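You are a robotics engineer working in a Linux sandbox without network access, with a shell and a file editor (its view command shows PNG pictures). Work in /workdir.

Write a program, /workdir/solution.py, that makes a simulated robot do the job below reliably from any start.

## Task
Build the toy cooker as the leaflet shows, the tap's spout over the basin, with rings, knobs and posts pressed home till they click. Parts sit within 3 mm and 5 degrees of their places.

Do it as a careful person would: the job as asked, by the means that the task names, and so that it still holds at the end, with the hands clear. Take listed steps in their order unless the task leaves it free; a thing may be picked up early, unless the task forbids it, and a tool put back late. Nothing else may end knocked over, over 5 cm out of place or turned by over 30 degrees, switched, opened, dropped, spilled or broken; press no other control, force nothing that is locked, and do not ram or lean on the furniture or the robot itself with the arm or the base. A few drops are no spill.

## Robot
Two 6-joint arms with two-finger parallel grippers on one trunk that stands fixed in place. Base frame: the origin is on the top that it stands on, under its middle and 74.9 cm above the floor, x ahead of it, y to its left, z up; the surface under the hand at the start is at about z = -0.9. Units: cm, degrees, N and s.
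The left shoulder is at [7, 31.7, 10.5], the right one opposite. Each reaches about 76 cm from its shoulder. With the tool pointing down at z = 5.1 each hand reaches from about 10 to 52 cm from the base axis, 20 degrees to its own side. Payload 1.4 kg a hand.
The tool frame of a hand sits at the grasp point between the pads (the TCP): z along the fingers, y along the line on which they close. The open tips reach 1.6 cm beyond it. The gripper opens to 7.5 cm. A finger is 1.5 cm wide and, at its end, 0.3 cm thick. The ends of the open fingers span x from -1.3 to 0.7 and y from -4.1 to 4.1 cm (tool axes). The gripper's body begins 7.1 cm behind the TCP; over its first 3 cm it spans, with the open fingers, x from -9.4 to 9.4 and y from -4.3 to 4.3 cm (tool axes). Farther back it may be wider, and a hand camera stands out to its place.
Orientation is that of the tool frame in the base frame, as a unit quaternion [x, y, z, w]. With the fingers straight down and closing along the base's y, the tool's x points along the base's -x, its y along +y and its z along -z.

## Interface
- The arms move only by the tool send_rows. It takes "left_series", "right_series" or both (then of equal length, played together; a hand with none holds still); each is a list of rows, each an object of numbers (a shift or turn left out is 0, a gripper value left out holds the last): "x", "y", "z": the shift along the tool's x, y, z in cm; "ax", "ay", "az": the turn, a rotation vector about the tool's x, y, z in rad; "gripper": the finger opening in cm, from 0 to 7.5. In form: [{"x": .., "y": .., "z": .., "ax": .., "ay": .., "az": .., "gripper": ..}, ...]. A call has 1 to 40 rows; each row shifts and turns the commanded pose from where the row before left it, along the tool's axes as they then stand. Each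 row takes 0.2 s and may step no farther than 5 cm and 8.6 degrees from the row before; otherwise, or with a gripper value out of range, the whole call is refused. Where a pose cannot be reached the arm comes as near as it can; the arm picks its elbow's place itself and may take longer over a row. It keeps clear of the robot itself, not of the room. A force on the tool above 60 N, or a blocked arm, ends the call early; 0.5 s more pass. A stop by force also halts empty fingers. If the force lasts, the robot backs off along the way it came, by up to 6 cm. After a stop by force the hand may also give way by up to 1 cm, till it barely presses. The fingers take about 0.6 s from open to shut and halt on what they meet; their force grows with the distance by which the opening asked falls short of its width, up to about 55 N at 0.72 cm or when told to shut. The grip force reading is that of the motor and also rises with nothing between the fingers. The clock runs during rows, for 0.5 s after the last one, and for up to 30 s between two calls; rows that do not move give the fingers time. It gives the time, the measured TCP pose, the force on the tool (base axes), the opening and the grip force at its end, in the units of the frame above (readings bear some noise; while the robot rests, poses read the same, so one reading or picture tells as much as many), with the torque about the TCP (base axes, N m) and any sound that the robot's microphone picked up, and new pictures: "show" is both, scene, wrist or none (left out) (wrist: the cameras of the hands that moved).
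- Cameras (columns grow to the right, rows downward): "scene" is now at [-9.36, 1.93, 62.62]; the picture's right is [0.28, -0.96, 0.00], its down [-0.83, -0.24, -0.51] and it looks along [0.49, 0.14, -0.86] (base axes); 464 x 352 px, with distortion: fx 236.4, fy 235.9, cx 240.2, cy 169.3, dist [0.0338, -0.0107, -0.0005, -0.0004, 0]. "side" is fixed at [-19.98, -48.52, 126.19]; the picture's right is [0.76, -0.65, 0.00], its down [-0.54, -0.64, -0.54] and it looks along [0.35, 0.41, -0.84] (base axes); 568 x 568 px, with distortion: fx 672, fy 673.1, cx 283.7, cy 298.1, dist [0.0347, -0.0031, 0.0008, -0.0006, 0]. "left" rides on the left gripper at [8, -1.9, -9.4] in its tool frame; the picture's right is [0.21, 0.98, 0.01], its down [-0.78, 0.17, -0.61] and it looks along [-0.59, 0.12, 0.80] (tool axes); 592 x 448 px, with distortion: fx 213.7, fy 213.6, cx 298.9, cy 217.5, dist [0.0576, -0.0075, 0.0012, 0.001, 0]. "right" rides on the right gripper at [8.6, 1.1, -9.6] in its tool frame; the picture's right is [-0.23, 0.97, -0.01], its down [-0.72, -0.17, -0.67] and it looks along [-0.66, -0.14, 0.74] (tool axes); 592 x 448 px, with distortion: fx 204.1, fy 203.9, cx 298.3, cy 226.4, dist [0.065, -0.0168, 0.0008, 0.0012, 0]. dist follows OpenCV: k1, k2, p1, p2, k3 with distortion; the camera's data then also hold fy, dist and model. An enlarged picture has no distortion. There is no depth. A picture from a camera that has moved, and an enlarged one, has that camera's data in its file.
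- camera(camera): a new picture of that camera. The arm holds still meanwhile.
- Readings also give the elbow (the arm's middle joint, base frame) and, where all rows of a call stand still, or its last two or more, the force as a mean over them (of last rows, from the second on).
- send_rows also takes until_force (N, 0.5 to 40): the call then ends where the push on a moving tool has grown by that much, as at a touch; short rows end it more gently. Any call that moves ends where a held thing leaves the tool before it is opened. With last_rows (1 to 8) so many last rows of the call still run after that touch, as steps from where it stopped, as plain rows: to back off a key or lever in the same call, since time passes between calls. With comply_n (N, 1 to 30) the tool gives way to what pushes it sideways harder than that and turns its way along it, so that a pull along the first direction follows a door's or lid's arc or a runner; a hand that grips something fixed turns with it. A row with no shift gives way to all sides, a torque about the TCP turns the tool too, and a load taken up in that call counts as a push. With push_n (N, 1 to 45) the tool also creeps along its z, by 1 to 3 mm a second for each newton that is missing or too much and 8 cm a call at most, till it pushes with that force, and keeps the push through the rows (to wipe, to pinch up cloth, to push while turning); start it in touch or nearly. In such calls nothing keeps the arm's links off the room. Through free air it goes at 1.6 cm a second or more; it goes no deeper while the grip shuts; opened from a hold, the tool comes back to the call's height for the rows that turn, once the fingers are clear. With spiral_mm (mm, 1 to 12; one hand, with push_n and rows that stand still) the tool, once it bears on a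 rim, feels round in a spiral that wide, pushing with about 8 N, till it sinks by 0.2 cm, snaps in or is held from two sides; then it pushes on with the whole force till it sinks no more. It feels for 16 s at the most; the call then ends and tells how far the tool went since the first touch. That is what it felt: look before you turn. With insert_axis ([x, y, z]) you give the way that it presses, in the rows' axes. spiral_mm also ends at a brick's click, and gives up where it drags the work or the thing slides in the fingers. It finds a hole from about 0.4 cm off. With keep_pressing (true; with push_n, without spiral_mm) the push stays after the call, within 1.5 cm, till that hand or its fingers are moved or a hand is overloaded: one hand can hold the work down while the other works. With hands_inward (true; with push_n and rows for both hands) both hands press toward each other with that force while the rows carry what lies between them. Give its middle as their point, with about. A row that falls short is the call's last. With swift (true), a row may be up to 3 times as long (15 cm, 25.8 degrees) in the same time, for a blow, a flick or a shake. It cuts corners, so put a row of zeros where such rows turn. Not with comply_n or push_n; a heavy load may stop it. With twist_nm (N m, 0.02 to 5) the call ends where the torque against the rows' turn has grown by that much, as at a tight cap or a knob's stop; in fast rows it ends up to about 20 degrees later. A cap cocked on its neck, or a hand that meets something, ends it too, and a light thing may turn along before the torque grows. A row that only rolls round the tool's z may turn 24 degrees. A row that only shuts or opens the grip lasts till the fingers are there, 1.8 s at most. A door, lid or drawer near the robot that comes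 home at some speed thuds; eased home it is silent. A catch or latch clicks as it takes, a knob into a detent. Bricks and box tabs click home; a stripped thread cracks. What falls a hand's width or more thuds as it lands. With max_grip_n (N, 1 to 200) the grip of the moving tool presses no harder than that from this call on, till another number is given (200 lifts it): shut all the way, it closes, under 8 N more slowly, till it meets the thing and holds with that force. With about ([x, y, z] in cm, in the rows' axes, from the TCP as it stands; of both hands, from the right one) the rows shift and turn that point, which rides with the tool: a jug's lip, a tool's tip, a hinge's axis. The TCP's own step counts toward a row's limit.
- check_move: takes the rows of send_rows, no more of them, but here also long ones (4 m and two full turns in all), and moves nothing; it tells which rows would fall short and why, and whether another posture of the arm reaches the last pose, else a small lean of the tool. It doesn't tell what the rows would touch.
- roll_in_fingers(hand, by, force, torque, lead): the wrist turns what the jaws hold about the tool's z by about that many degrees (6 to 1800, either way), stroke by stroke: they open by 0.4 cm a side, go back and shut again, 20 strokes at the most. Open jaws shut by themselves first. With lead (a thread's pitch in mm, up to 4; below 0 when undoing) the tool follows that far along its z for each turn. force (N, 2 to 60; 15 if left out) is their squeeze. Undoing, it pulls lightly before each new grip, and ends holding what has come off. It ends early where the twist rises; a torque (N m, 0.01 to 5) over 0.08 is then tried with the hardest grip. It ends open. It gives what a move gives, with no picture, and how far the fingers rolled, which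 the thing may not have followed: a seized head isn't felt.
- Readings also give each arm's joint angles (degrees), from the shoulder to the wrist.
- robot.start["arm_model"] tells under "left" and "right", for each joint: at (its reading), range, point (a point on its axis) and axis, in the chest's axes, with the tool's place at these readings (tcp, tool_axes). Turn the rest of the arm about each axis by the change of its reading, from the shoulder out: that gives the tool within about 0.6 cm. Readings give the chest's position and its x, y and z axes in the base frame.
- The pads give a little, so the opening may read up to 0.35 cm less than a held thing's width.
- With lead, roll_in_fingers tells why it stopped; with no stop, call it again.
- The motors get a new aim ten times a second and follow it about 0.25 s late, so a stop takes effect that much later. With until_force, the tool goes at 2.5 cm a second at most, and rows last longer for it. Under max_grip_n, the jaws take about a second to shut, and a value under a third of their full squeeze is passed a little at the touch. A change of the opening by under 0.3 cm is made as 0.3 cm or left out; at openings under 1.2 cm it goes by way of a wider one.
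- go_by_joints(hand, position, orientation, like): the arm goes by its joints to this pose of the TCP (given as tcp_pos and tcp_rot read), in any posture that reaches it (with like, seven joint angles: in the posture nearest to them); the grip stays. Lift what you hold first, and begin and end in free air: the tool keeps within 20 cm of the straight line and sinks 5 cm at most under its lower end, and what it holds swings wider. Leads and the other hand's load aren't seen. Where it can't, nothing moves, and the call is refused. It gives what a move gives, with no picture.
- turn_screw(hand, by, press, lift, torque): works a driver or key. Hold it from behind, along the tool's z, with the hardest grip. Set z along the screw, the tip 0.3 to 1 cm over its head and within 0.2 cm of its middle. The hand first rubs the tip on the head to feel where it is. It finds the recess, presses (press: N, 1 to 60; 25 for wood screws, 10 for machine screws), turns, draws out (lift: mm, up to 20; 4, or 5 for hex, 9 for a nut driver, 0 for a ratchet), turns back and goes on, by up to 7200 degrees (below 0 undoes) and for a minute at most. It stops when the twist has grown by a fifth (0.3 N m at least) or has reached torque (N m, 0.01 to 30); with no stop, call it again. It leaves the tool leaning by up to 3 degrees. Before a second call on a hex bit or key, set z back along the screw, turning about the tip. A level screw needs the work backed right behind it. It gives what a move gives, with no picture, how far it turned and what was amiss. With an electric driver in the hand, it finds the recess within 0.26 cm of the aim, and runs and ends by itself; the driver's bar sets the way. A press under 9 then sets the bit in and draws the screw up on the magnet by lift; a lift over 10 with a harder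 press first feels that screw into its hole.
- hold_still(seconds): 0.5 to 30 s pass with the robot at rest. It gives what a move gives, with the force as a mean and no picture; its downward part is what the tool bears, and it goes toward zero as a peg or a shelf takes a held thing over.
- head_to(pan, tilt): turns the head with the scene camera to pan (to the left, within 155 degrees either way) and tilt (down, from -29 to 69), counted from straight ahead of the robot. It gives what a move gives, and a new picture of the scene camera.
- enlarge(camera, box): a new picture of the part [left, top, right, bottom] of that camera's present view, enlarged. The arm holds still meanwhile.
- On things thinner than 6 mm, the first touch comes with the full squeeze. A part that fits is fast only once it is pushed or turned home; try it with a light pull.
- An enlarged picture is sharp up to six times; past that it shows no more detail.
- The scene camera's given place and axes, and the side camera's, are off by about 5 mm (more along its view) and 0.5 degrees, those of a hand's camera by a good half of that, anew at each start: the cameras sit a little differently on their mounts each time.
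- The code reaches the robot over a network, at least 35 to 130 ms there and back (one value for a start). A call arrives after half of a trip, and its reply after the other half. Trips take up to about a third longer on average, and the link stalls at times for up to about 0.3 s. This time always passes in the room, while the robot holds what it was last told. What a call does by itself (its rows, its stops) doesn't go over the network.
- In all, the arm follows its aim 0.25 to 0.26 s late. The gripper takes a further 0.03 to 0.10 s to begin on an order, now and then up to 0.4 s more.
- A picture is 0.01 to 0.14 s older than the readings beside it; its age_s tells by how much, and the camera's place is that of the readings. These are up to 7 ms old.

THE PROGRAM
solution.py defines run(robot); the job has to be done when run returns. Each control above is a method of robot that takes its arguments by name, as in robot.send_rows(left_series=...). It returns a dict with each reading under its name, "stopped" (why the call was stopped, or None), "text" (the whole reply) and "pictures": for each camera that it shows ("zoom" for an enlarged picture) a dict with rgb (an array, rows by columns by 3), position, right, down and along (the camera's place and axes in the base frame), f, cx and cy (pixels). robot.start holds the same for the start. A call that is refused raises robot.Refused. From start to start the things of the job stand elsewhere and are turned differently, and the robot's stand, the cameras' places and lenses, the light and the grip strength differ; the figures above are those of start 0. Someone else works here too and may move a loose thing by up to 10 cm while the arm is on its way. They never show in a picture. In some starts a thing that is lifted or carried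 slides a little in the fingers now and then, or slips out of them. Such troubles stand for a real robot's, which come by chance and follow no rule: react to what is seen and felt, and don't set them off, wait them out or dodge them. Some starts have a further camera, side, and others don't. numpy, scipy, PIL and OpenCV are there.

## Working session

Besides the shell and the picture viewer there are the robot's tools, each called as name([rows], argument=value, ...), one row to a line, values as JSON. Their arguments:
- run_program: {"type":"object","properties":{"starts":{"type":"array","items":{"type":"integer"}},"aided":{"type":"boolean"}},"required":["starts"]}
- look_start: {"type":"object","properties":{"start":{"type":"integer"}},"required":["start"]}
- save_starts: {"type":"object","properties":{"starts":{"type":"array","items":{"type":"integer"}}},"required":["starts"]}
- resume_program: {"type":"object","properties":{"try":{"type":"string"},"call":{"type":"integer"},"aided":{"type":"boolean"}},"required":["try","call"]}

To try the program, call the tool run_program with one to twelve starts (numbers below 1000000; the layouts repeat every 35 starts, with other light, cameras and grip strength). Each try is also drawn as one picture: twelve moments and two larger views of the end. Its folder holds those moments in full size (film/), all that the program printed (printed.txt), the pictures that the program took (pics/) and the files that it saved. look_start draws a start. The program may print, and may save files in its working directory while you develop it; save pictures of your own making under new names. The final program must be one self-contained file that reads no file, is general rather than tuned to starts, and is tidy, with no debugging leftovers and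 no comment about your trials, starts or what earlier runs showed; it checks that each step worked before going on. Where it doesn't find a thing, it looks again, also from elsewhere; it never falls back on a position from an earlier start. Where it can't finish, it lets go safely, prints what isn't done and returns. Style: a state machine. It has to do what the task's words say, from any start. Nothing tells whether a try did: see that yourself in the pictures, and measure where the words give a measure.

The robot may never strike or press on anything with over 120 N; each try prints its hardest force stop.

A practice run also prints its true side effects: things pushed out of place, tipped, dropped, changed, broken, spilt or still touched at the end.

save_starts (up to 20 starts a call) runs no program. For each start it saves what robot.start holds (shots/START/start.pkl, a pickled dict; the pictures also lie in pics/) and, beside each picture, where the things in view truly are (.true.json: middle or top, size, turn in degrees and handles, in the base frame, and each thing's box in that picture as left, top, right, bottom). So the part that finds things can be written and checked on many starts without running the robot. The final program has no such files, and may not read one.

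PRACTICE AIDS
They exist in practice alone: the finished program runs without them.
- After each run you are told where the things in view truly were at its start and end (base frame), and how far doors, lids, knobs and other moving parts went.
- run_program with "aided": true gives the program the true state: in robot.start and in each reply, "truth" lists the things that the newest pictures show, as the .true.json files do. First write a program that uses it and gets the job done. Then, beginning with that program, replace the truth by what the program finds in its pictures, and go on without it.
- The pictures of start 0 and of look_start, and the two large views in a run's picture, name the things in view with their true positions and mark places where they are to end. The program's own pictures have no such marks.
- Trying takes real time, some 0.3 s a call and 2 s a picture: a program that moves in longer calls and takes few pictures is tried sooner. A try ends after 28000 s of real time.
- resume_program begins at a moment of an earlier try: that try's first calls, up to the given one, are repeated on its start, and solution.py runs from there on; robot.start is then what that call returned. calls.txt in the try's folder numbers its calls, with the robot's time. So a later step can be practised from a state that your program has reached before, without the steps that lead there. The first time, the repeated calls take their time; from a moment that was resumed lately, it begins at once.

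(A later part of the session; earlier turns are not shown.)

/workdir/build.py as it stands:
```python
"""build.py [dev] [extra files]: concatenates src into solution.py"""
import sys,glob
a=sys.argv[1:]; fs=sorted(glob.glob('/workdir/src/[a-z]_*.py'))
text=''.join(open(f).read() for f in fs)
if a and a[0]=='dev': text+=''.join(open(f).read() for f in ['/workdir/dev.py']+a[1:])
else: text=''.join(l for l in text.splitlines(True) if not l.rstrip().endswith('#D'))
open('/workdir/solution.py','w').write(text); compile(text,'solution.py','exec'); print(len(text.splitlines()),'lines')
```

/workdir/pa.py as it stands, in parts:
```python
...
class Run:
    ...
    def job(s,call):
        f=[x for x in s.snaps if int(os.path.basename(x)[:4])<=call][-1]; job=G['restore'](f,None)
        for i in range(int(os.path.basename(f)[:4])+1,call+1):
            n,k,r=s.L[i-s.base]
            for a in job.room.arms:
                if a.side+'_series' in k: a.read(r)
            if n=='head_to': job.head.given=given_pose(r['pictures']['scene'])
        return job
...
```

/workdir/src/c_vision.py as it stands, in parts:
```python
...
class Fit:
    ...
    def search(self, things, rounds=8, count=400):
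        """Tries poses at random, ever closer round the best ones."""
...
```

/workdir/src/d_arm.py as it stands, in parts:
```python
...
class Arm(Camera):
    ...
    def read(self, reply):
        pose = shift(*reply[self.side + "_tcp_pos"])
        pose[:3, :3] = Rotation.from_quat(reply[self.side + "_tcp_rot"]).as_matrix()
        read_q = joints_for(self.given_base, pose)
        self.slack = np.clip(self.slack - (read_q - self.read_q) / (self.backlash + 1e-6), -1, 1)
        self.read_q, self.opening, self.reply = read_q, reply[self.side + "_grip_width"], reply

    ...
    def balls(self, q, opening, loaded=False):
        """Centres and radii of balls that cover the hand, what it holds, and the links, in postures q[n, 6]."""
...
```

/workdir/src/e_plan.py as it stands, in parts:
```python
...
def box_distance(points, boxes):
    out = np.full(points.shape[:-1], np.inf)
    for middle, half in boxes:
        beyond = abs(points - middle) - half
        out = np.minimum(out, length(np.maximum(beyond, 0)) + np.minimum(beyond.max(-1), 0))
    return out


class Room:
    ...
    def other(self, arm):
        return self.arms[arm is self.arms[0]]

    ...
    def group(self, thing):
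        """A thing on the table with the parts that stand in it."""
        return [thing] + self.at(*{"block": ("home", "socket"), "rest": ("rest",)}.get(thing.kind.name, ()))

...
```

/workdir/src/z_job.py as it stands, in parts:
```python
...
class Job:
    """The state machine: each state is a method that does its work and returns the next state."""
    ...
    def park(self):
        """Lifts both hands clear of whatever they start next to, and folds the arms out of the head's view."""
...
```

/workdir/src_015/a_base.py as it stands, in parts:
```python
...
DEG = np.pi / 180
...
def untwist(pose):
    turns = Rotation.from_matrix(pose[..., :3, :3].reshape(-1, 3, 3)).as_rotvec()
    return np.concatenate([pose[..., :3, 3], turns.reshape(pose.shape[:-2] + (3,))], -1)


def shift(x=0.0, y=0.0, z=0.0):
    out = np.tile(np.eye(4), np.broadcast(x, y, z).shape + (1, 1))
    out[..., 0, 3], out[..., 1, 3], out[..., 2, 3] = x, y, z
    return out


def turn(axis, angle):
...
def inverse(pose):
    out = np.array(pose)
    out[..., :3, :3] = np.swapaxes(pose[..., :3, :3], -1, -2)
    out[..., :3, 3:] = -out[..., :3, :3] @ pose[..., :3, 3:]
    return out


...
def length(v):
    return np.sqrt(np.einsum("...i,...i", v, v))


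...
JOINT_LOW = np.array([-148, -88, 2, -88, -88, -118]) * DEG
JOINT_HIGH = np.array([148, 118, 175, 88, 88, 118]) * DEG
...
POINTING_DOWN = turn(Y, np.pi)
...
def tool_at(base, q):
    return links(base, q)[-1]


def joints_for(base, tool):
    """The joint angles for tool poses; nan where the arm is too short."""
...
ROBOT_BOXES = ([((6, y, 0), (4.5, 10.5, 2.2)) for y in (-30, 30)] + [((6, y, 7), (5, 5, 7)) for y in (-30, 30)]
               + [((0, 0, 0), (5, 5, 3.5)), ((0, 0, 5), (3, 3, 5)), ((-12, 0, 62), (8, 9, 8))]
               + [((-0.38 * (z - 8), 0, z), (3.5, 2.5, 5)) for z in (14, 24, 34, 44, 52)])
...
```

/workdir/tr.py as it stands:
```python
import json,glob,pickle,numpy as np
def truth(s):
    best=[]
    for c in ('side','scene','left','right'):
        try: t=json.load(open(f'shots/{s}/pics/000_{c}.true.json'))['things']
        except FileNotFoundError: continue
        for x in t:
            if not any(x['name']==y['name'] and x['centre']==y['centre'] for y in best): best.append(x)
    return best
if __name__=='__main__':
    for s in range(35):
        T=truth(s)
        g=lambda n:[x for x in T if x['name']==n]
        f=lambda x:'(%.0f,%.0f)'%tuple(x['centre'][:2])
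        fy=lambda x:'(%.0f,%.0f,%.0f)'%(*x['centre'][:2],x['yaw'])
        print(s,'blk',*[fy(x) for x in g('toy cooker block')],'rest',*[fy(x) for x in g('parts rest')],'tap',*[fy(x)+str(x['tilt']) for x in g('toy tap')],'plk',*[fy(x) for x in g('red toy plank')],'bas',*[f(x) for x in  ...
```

View /workdir/v/a.png

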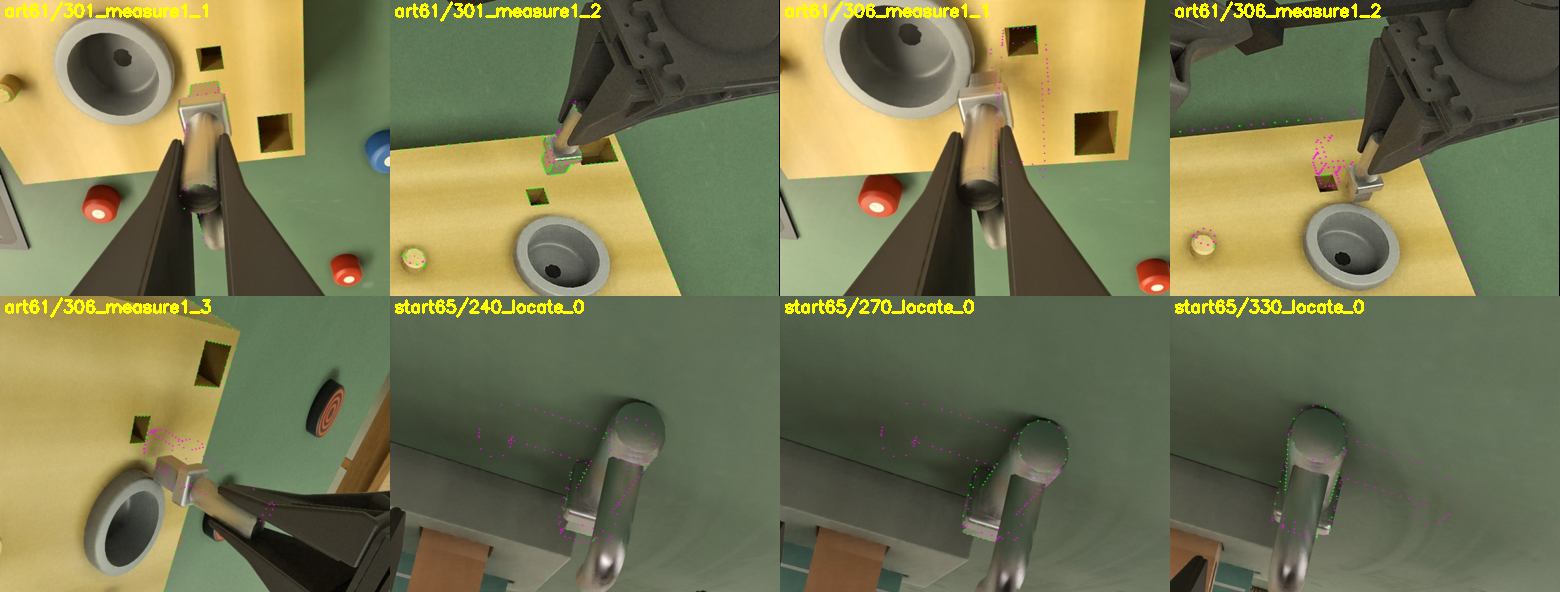

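```bash
cd /workdir && ./py <<'E'
from tr import truth
for s in range(35):
    T=truth(s); t=[x for x in T if x['name']=='toy tap']; b=[x for x in T if 'block' in x['name']][0]
    if t and t[0]['centre'][2]-b['foot_top_z'][0]>1.1: print(s,t[0]['centre'][2]-b['foot_top_z'][0],t[0]['foot_top_z'])
E
for s in 35 36 42; do echo == $s; grep -n -B6 'TROUBLE the fingers' runs/016_start$s/notes.txt | grep 'CHOSE\|at grasp\|width\|TROUBLE' | sed 's/  */ /g' | cut -c1-110; done; ./nt 016_start36 | grep -v 'FOUND\|haul' | head -40
```

```text
8 1.3 [-3.1, 4.6]
30 2.5 [-1.1, 4.2]
== 35
175-[278 144] CHOSE tap 10.8 left 55 table tilt 93
179-[286 145] at grasp [-0.04 -0.04 -0.01 -0.18 -0.02 -0.04]
180-[287 145] width 0.97 1.63 [ 0.02 -0.04 0.03 -0.16 0.08 -0.05]
181:[287 145] TROUBLE the fingers did not get hold of the tap
== 36
249-[439 130] CHOSE ring 2.2 left 0 home tilt 0
253-[450 131] at grasp [-0.27 0.12 -0.62 -0.08 -0.6 -0.22]
254:[450 131] TROUBLE the fingers do not get down to the ring
260-[464 132] CHOSE ring 2.3 left 1 home tilt 8
264-[475 132] at grasp [-1. -0.23 -4.23 1. -1.78 -0.46]
265:[475 132] TROUBLE the fingers do not get down to the ring
271-[489 133] CHOSE ring 3.6 left 2 home tilt 16
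275-[500 134] at grasp [-1.65 -0.49 -3.63 1.6 -1.79 -0.23]
276:[500 134] TROUBLE the fingers do not get down to the ring
== 42
140-[251 75] at grasp [ -2.12 -1.23 -2.06 1.82 -2.17 -10.45]
141:[251 75] TROUBLE the fingers do not get down to the tap
152-[276 80] at grasp [ 0.07 -0.11 0.18 0.05 0.09 -0.01]
153-[277 80] width 0.99 1.67 [ 0.07 -0.11 0.18 0.05 0.09 -0.01]
154:[277 80] TROUBLE the fingers did not get hold of the tap
159-[290 83] CHOSE tap 16.1 left 64 table tilt 73
163-[298 84] at grasp [ 0.05 -0.01 0.04 -0.22 0.08 -0.32]
164-[299 84] width 1.03 1.67 [ 0.05 -0.02 0.15 -0.22 0.06 -0.3 ]
165:[299 84] TROUBLE the fingers did not get hold of the tap
[65 22] chi [0. 0. 0. 0. 1. 1. 0. 0. 0. 1. 1. 0. 1. 2. 1. 0. 1. 2. 1. 1. 1. 0. 2. 1.] L 28.98556538659051 -0.38234434776393683
[88 80] STAND [8. -4.] 60 4.902462861839194 11 ['ring']
[120 82] STAND [8. -4.] 60 1.9024628618391934 11 []
[152 83] drag [-0.59 0.39 0.61] [-0.29 -0.17 -0.17 -0.47 0.63 0.56] 5.99 [0.4 0.8 -0.2]
[164 101] CHOSE basin 1.3 left 2 home tilt 16
[207 104] SEATED basin 0.05 -0.02 0.3 False
[211 104] confirm rest 0.69
[217 108] CHOSE tap 19.0 right 52 table tilt 48
[244 109] confirm rest 0.69
[250 113] CHOSE tap 11.6 left 53 socket tilt 45
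[304 117] CHOSE tap 4.9 left 7 home tilt 58
[378 125] SEATED tap 0.09 -0.11 2.0 False
[388 126] CHOSE ring 2.1 left 0 home tilt 0
[431 129] SEATED ring 0.02 0.01 0.4 True
[435 130] confirm rest 0.68
[439 130] CHOSE ring 2.2 left 0 home tilt 0
[450 131] TROUBLE the fingers do not get down to the ring
[460 131] confirm rest 0.69
[464 132] CHOSE ring 2.3 left 1 home tilt 8
[475 132] TROUBLE the fingers do not get down to the ring
[485 133] confirm rest 0.69
[489 133] CHOSE ring 3.6 left 2 home tilt 16
[500 134] TROUBLE the fingers do not get down to the ring
[513 134] CHOSE ring 3.6 left 0 home tilt 0
[589 139] SEATED ring 0.00 0.03 0.3 True
[597 140] CHOSE red knob 2.0 left 0 home tilt 0
[701 146] TROUBLE the red knob does not go in
[709 146] confirm block 0.45
[741 149] SEATED red knob 0.00 0.01 0.7 True
[745 149] confirm rest 0.69
[747 150] CHOSE red knob 1.9 left 0 home tilt 0
[788 152] SEATED red knob 0.03 -0.03 0.6 True
[792 153] confirm rest 0.68
[793 153] CHOSE blue knob 2.5 left 2 home tilt 16
[832 155] SEATED blue knob 0.02 0.02 0.8 True
[836 156] confirm rest 0.68
[836 156] CHOSE post 2.3 left 13 home tilt 40
[886 160] SEATED post 0.02 -0.01 0.1 True
[889 160] CHOSE post 8.6 left 24 home tilt 74
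[935 163] SEATED post 0.04 -0.06 0.4 True
```

```bash
cd /workdir && ./py <<'E'
from fd import *
R=Run('016_start36')
for c in list(range(442,451))+list(range(468,476)):
    n,k,r=R.L[c]
    if n=='send_rows': print(c,r['left_tcp_pos'],r['left_contact_force'],r['left_joint angles'],r['text'][:0], [l for l in r['text'].split('\n') if 'short' in l or 'clear' in l][:1])
print(R.L[475][2]['text'][:300])
E
./nt 016_start36 606 660 | cut -c1-120 | awk 'NR<5 || NR%2==0' | head -34
```

```text
443 [6.51, 15.82, 5.51] [0.1, -0.5, 1.1] [76.6, -17.6, 0.0, 135.9, 63.7, 88.6, 33.1]  []
444 [6.44, 15.68, 4.08] [-0.3, -0.5, 0.8] [76.8, -16.4, 0.0, 138.5, 59.8, 88.6, 33.3]  []
445 [6.39, 15.77, 3.88] [0.3, -0.7, 0.9] [77.0, -16.4, 0.0, 138.9, 59.4, 88.6, 33.4]  []
447 [6.34, 15.79, 2.32] [0.0, 2.0, 0.6] [76.9, -15.0, 0.0, 141.8, 55.1, 88.4, 33.3]  []
448 [6.35, 15.86, 2.29] [0.4, 0.0, 0.9] [76.9, -15.0, 0.0, 141.9, 55.1, 88.4, 33.3]  ["left hand out of reach, approached as far as the arm can: row 2 (row 2: the arm would meet the robot's body; short by 0.3 cm and 0.0 degrees)"]
449 [6.35, 15.86, 2.29] [0.0, -0.4, 0.5] [76.9, -15.0, 0.0, 141.9, 55.1, 88.4, 33.3]  ["left hand out of reach, approached as far as the arm can: row 2 (row 2: the arm would meet the robot's body; short by 0.3 cm and 0.0 degrees)"]
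450 [6.35, 15.86, 2.29] [0.4, 0.2, 0.6] [76.9, -15.0, 0.0, 141.9, 55.1, 88.4, 33.3]  []
468 [6.15, 15.84, 6.41] [0.0, 1.3, 1.2] [82.0, -27.3, 0.0, 138.3, 62.9, 93.2, 38.5]  ["left hand out of reach, approached as far as the arm can: row 4 (row 4: the arm would meet the robot's body; short by 0.3 cm and 0.0 degrees)"]
469 [6.16, 15.83, 6.11] [1.1, 0.4, 0.4] [81.9, -27.0, 0.0, 138.8, 62.2, 93.2, 38.3]  ["left hand out of reach, approached as far as the arm can: row 3 (row 3: the arm would meet the robot's body; short by 0.3 cm and 0.0 degrees)"]
470 [6.18, 15.83, 6.11] [-0.6, -0.2, 0.0] [81.9, -27.1, 0.0, 138.8, 62.2, 93.2, 38.3]  ["left hand out of reach, approached as far as the arm can: row 2 (row 2: the arm would meet the robot's body; short by 0.4 cm and 0.0 degrees)"]
472 [6.26, 15.74, 5.88] [-0.5, -0.5, 0.5] [81.8, -26.9, 0.0, 139.2, 61.5, 93.2, 38.3]  ["left hand out of reach, approached as far as the arm can: row 3 (row 3: the arm would meet the robot's body; short by 0.5 cm and 0.0 degrees)"]
473 [6.26, 15.74, 5.88] [-0.9, 0.5, 0.9] [81.8, -26.9, 0.0, 139.2, 61.5, 93.2, 38.3]  []
474 [6.26, 15.74, 5.88] [0.5, -0.2, 0.4] [81.8, -26.9, 0.0, 139.2, 61.5, 93.2, 38.3]  []
475 [6.26, 15.74, 5.88] [-0.3, 0.5, -0.5] [81.8, -26.9, 0.0, 139.2, 61.5, 93.2, 38.3]  []
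time: 792.0
left_tcp_pos: [6.26, 15.74, 5.88]
left_tcp_rot: [0.369, 0.927, -0.032, 0.051]
left_contact_force: [-0.3, 0.5, -0.5]
left_moment: [0.0, 0.01, 0.03]
left_grip_width: 7.5
left_finger_force: 0.0
left_joint angles: [81.8, -26.9, 0.0, 139.2, 61.5, 93.2, 38.3]
left_elbow: [4.6, 39.79, 34.1]
rig
[608 141] at grasp [-0.19 0.11 -0.07 -0.11 -0.36 -0.1 ]
[609 141] width 2.89 3.01 [-0.25 0.12 -0.08 -0.18 -0.72 -0.09]
[615 141] measure q 0.82 0.66 n 312 116 blk [0.04 0.02 0.02 0.01 0.06 0.06] part [0.1 -0.13 0.06 0.18 0.54 -0.02]
[619 142] measure q 0.85 0.64 n 295 116 blk [-0.01 -0.08 0.02 0.02 0.02 -0.01] part [-0.01 -0.05 0. 0.07 0.36 -0.01]
[621 142] enter [0.33 0.15 2.11 -0.37 -1.39 0.62] 1.23 [0. 0.5 0.4]
[630 143] measure q 0.85 0.66 n 285 112 blk [0.03 0.11 -0.01 0.01 -0. 0.09] part [0.04 -0.01 -0.01 -0.18 -0.07 -0. ]
[632 143] enter [0.38 0.07 2.15 -0.48 -1.21 0.32] 1.27 [0.2 0.7 -0.1]
[634 143] enter [0.02 0.03 1.97 0.17 0.1 -0.18] 1.34 [3.6 -1. 0.9]
[643 144] enter [1.13 0.19 2.15 -1.43 -3.44 1.28] 1.20 [1.1 1. 0.5]
[645 144] enter [-0.02 -0.1 2.06 -0.11 0.05 -0.13] 1.25 [-1.3 0.5 -1.6]
[647 144] enter [0.01 -0.03 1.79 0.04 0. -0.17] 1.23 [-0.2 0.7 0.1]
[656 144] measure q 0.86 0.64 n 290 114 blk [-0.02 0.02 0. 0.02 0.01 -0.02] part [-0.04 0.01 0.01 -0.17 -0.06 0. ]
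[658 144] enter [0.31 0.12 2.08 -0.1 -0.6 0.25] 1.20 [-0.5 1.1 -1.2]
[660 144] enter [0.02 -0.05 2.02 0.27 -0.06 -0.06] 1.28 [1.2 0.6 0.2]
```

```bash
cd /workdir && cat > tself.py <<'E'
from fd import *
import re
rows=[]
for d in sorted(sum([glob.glob('/workdir/runs/%s*'%a) for a in sys.argv[1:]],[])):
    R=Run(d); job=R.job(len(R.L)-1+R.base); last=-9
    for c,(n,k,r) in enumerate(R.L):
        if n!='send_rows': continue
        for a in job.room.arms: a.read(r); a.load=None
        a=job.room.arms['right_series' in k]; m=re.search(r'\(row \d+: ([^;]*);',r['text']); o=job.room.other(a)
        a.base=a.given_base; C,rad=a.balls(a.read_q[None],a.opening); C=C[0]; n0=len(a.hand)
        hand=slice(n0-22,n0); fing=slice(0,n0-22); O,orad=o.balls(o.read_q[None],o.opening)
        v=[(box_distance(C[s],ROBOT_BOXES[b])-rad[s]).min() for s,b in ((fing,slice(0,2)),(fing,slice(2,4)),(hand,slice(0,4)),(slice(None),slice(4,99)))]
        v+=[(length(C[:n0,None]-C[-4:])-rad[:n0,None]-rad[-4:]).min(),(length(C[:n0,None]-C[-9:-4])-rad[:n0,None]-rad[-9:-4]).min(),(length(C[:,None]-O[0])-rad[:,None]-orad).min()]
        if m and c-last>3: print(d[-11:],c,a.side,m.group(1)[:40],np.array(v).round(1),(a.read_q/DEG).round())
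        if m: last=c
        elif c-last>3: rows.append(v)
print('plate col hand mast upper fore other'); print(np.sort(rows,0)[[0,10,40]])
E
python3 tself.py 016 015 | head -60
```

```text
016_start36 441 left the arm would meet the robot's body [ 3.1  4.9  4.4  5.9  5.2  1.1 28.8] [-76. -18. 133.  67.  -1. -33.]
016_start36 448 left the arm would meet the robot's body [ 0.   4.8  2.9  3.8  6.2  1.1 28.4] [-77. -15. 142.  55.  -2. -33.]
016_start36 466 left the arm would meet the robot's body [ 3.4  4.1  3.5  6.2  6.1  1.1 30.6] [-82. -28. 137.  65.   3. -38.]
016_start36 479 left joint 4 at its end (1 is at the shoulder [17.2  9.1 14.1  9.4  9.2  1.1 32.5] [-80. -29. 104.  88.   4. -39.]
016_start36 491 left the arm would meet the robot's body [ 3.4  3.4  3.3  6.7  7.2  1.1 32.1] [-89. -35. 139.  64.  10. -46.]
016_start36 505 left joint 4 at its end (1 is at the shoulder [18.7  9.7 14.6 10.2  9.3  1.1 35.3] [-90. -35. 104.  88.  12. -51.]
016_start36 515 left the arm would meet the robot's body [ 3.2  4.8  4.5  5.9  5.4  1.1 28.9] [-77. -19. 133.  67.  -2. -33.]
016_start36 519 left the arm would meet the robot's body [ 0.4  4.9  3.   4.8  5.7  1.1 28.5] [-77. -17. 139.  59.  -2. -33.]
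016_start42 248 right the arm would meet the robot's body [12.4 16.6 12.2  0.9  8.4  1.1 10.5] [ 84.  27.  95.  73.  -3. -12.]
016_start42 255 right joint 4 at its end (1 is at the shoulder [10.5  9.9 10.   1.7 10.2  1.1  6.1] [ 89.  34.  72.  88.  -9. -35.]
plate col hand mast upper fore other
[[-0.39  0.81  0.06  0.05  1.18  0.5   0.19]
 [ 0.39  1.44  0.72  0.8   2.    0.51  3.18]
 [ 3.31  4.19  1.69  3.2   2.68  0.64  4.14]]
```

```bash
cd /workdir && sed -i 's|^        if m and c-last>3: print|        dd=length(C[:,:2])-rad; i=dd.argmin(); v+=[dd[i]]; P=C[i].round()\n        if not m and dd[i]<7 and c-last>3 and c%4==0: print("  ok",d[-2:],c,a.side,"%.1f"%dd[i],P,rad[i])\n        if m and c-last>3 and "meet" in m.group(1): print|; s|(a.read_q/DEG).round())|P,rad[i],C[n0-4].round())|; s|m.group(1)\[:40\],||' tself.py; python3 tself.py 016 015 | head -40
```

```text
  ok 12 40 right 4.2 [ 8. -2. 28.] 4.3
  ok t5 40 right 3.5 [ 5. -6. 45.] 4.5
  ok t5 212 right 5.6 [ 8. -6. 24.] 4.5
  ok t5 216 right 5.7 [ 8. -6. 23.] 4.5
  ok t5 220 right 5.7 [ 8. -6. 23.] 4.5
  ok t5 224 right 5.6 [ 8. -6. 22.] 4.5
  ok t5 232 right 5.8 [ 8. -6. 25.] 4.5
  ok t5 240 right 5.6 [ 8. -6. 24.] 4.5
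  ok t5 244 right 5.6 [ 8. -6. 23.] 4.5
  ok t5 248 right 5.7 [ 8. -6. 23.] 4.5
  ok t5 252 right 5.7 [ 8. -6. 23.] 4.5
  ok t5 260 right 5.7 [ 8. -6. 24.] 4.5
  ok t5 268 right 5.4 [ 8. -6. 24.] 4.5
  ok t5 272 right 5.6 [ 8. -6. 24.] 4.5
  ok t5 276 right 5.5 [ 8. -6. 23.] 4.5
  ok t5 280 right 5.4 [ 8. -6. 23.] 4.5
  ok t5 284 right 5.4 [ 8. -6. 22.] 4.5
  ok t5 292 right 5.6 [ 8. -6. 24.] 4.5
  ok t5 296 right 5.5 [ 8. -6. 23.] 4.5
  ok t5 300 right 5.5 [ 8. -6. 23.] 4.5
  ok t5 304 right 5.4 [ 8. -6. 23.] 4.5
  ok t5 308 right 5.5 [ 8. -6. 25.] 4.5
  ok t5 316 right 5.7 [ 8. -6. 24.] 4.5
  ok t5 320 right 5.7 [ 8. -6. 23.] 4.5
  ok t5 324 right 5.7 [ 8. -6. 23.] 4.5
  ok t5 328 right 5.6 [ 8. -6. 22.] 4.5
  ok t5 332 right 5.5 [ 8. -6. 24.] 4.5
  ok t5 336 right 5.6 [ 8. -6. 24.] 4.5
  ok t5 340 right 5.7 [ 9. -5. 24.] 4.5
  ok t5 344 right 5.5 [ 8. -5. 23.] 4.5
  ok t5 348 right 5.6 [ 8. -6. 23.] 4.5
  ok t5 352 right 5.5 [ 8. -5. 23.] 4.5
  ok t5 356 right 5.5 [ 8. -6. 24.] 4.5
  ok t5 360 right 5.7 [ 9. -6. 24.] 4.5
  ok t5 364 right 6.0 [ 9. -5. 24.] 4.5
  ok t5 368 right 5.7 [ 9. -5. 24.] 4.5
  ok t5 372 right 5.8 [ 9. -5. 23.] 4.5
  ok t5 376 right 5.5 [ 8. -5. 23.] 4.5
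  ok t5 380 right 5.5 [ 8. -5. 25.] 4.5
  ok t5 424 right 5.7 [ 8. -6. 24.] 4.5
```

```bash
cd /workdir && python3 tself.py 016 | grep -v ' ok'; python3 tself.py 016 | grep ' ok' | sort -k5 -n | head -5; ./py <<'E'
from fd import *
for s,c in ((36,441),(36,466),(42,248)):
    print([l for l in Run('016_start%d'%s).L[c][2]['text'].split('\n') if 'meet' in l][0][:420])
E
```

```text
016_start36 441 left [ 3.1  4.9  4.4  5.9  5.2  1.1 28.8  8.8] [12.  6. 23.] 4.5 [-1. 21. 18.]
016_start36 448 left [ 0.   4.8  2.9  3.8  6.2  1.1 28.4  8.7] [11.  7. 19.] 4.5 [-1. 21. 14.]
016_start36 466 left [ 3.4  4.1  3.5  6.2  6.1  1.1 30.6  8. ] [ 9.  9. 25.] 4.5 [-2. 22. 17.]
016_start36 491 left [ 3.4  3.4  3.3  6.7  7.2  1.1 32.1  7.7] [ 6. 11. 26.] 4.5 [-3. 23. 16.]
016_start36 515 left [ 3.2  4.8  4.5  5.9  5.4  1.1 28.9  8.8] [12.  7. 23.] 4.5 [-1. 21. 18.]
016_start36 519 left [ 0.4  4.9  3.   4.8  5.7  1.1 28.5  8.7] [11.  7. 20.] 4.5 [-1. 21. 15.]
016_start42 248 right [12.4 16.6 12.2  0.9  8.4  1.1 10.5  4.2] [5. 1. 9.] 1.25 [10. -8. 17.]
plate col hand mast upper fore other
[[-0.39  0.81  0.06  0.05  1.18  0.5   0.19 -0.48]
 [ 0.39  1.44  0.72  0.8   2.02  0.51  3.18  2.12]
 [ 4.23  4.19  1.69  3.2   2.79  0.65  4.14  3.19]]
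  ok 61 76 left 1.4 [ 5.  2. 43.] 4.3
  ok 42 52 right 1.5 [ 5. -3. 40.] 4.3
  ok 42 280 left 2.1 [ 6. -1. 32.] 4.3
  ok 42 276 left 2.3 [ 7. -1. 32.] 4.3
  ok 65 52 right 2.3 [ 7.  1. 37.] 4.3
left hand out of reach, approached as far as the arm can: row 27 (row 27: the arm would meet the robot's body; short by 0.3 cm and 1.0 degrees)
left hand out of reach, approached as far as the arm can: row 27 (row 27: the arm would meet the robot's body; short by 0.7 cm and 1.0 degrees)
right hand out of reach, approached as far as the arm can: row 7 (row 7: the arm would meet the robot's body; short by 0.4 cm and 2.0 degrees)
```

```bash
cd /workdir && cat > x4.py <<'E'
def run(robot):
    import re
    job=Job(robot); job.park(); out=[]; rg=np.random.default_rng(int(os.getcwd().split('start')[-1])); t0=time.time()
    while len(out)<900 and time.time()-t0<480:
        a=job.room.arms[rg.integers(2)]; mast=rg.random()<.4; c=np.zeros(2) if mast else a.base[:2,3]
        ang=rg.uniform(-np.pi,np.pi); d=np.array([np.cos(ang),np.sin(ang)]); z=rg.choice([1.5,1.5,rg.uniform(1,25)])
        Rm=turn(Z,rg.uniform(-np.pi,np.pi))@turn(Y,-rg.uniform(-35,50)*DEG)@POINTING_DOWN
        P=c+np.outer(np.linspace(24,4,29),d); q=joints_for(a.base,shift(P[:,0],P[:,1],z)@Rm)
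        ok=((q>JOINT_LOW+.03)&(q<JOINT_HIGH-.03)).all(1)&np.r_[True,abs(np.diff(q,axis=0)).max(1)<.3]; n=len(ok) if ok.all() else ok.argmin()
        if n<12: continue
        q=q[:n]; C,r=a.balls(q[[0,-1]],7.5); cl=(box_distance(C[:,:-9],ROBOT_BOXES)-r[:-9]).min(1)
        if cl[0]<4 or cl[1]>3: continue
        mid=np.r_[0,q[0,1:]]; Q=np.vstack([np.linspace(a.command,mid,7),np.linspace(mid,q[0],6)[1:-1],q]); T=tool_at(a.base,Q)
        rows=[dict(zip(("x","y","z","ax","ay","az"),map(float,s))) for s in untwist(inverse(T[:-1])@T[1:])]
        try: r=robot.check_move(**{a.side+'_series':rows})['text']
        except robot.Refused as e: r='REFUSED '+str(e)
        out.append((a.side,mast,Q[1:],r))
    pickle.dump(out,open('self.pkl','wb')); print(len(out))
E
python3 build.py dev x4.py
```

```text
2354 lines
```

run_program(starts=[12], aided=true)

```text
start 12: the program ran to its end; ended at 140 s after 908 calls; force stops 0; side effects: none; picture: runs/017_start12/film.png
truly, at the start (base frame, cm): toy cooker block middle [30.3, -4.2, 2.9], turned 79.0 degrees; toy sink basin middle [32.6, -30.8, 0.4], turned -171.0 degrees; toy tap middle [16.6, 24.1, 0.0], turned 119.0 degrees; tiled back board middle [41.8, 27.1, 4.8], turned 93.0 degrees; red toy plank middle [39.9, -46.5, -0.1], turned 73.0 degrees; toy hob ring middle [23.5, -35.3, -0.1], turned -13.0 degrees; toy hob ring middle [15.4, -53.0, -0.1], turned -151.0 degrees; red toy knob middle [21.3, -43.2, 0.1], turned -25.0 degrees; red toy knob middle [17.1, -22.5, 0.1], turned -119.0 degrees; blue toy knob middle [44.6, -11.2, 0.1], turned -42.0 degrees; grooved post middle [36.3, 35.2, 6.8], turned 93.0 degrees; grooved post middle [37.3, 18.5, 6.8], turned 93.0 degrees; parts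 rest middle [39.0, 27.0, 0.2], turned -87.0 degrees; leaflet middle [62.4, -16.5, 12.0], turned -99.0 degrees; pencil case middle [53.3, -66.2, 2.4], turned -115.0 degrees; ball of twine middle [77.9, 39.2, 2.6], turned -56.0 degrees
truly, at the end (base frame, cm): toy cooker block middle [30.3, -4.2, 2.9], turned 79.0 degrees; toy sink basin middle [32.6, -30.8, 0.4], turned -171.0 degrees; toy tap middle [16.6, 24.1, 0.0], turned 119.0 degrees; tiled back board middle [41.8, 27.1, 4.8], turned 93.0 degrees; red toy plank middle [39.9, -46.5, -0.1], turned 73.0 degrees; toy hob ring middle [23.5, -35.3, -0.1], turned -13.0 degrees; toy hob ring middle [15.4, -53.0, -0.1], turned -151.0 degrees; red toy knob middle [21.3, -43.2, 0.1], turned -25.0 degrees; red toy knob middle [17.1, -22.5, 0.1], turned -119.0 degrees; blue toy knob middle [44.6, -11.2, 0.1], turned -42.0 degrees; grooved post middle [36.3, 35.2, 6.8], turned 93.0 degrees; grooved post middle [37.3, 18.5, 6.8], turned 93.0 degrees
900
```

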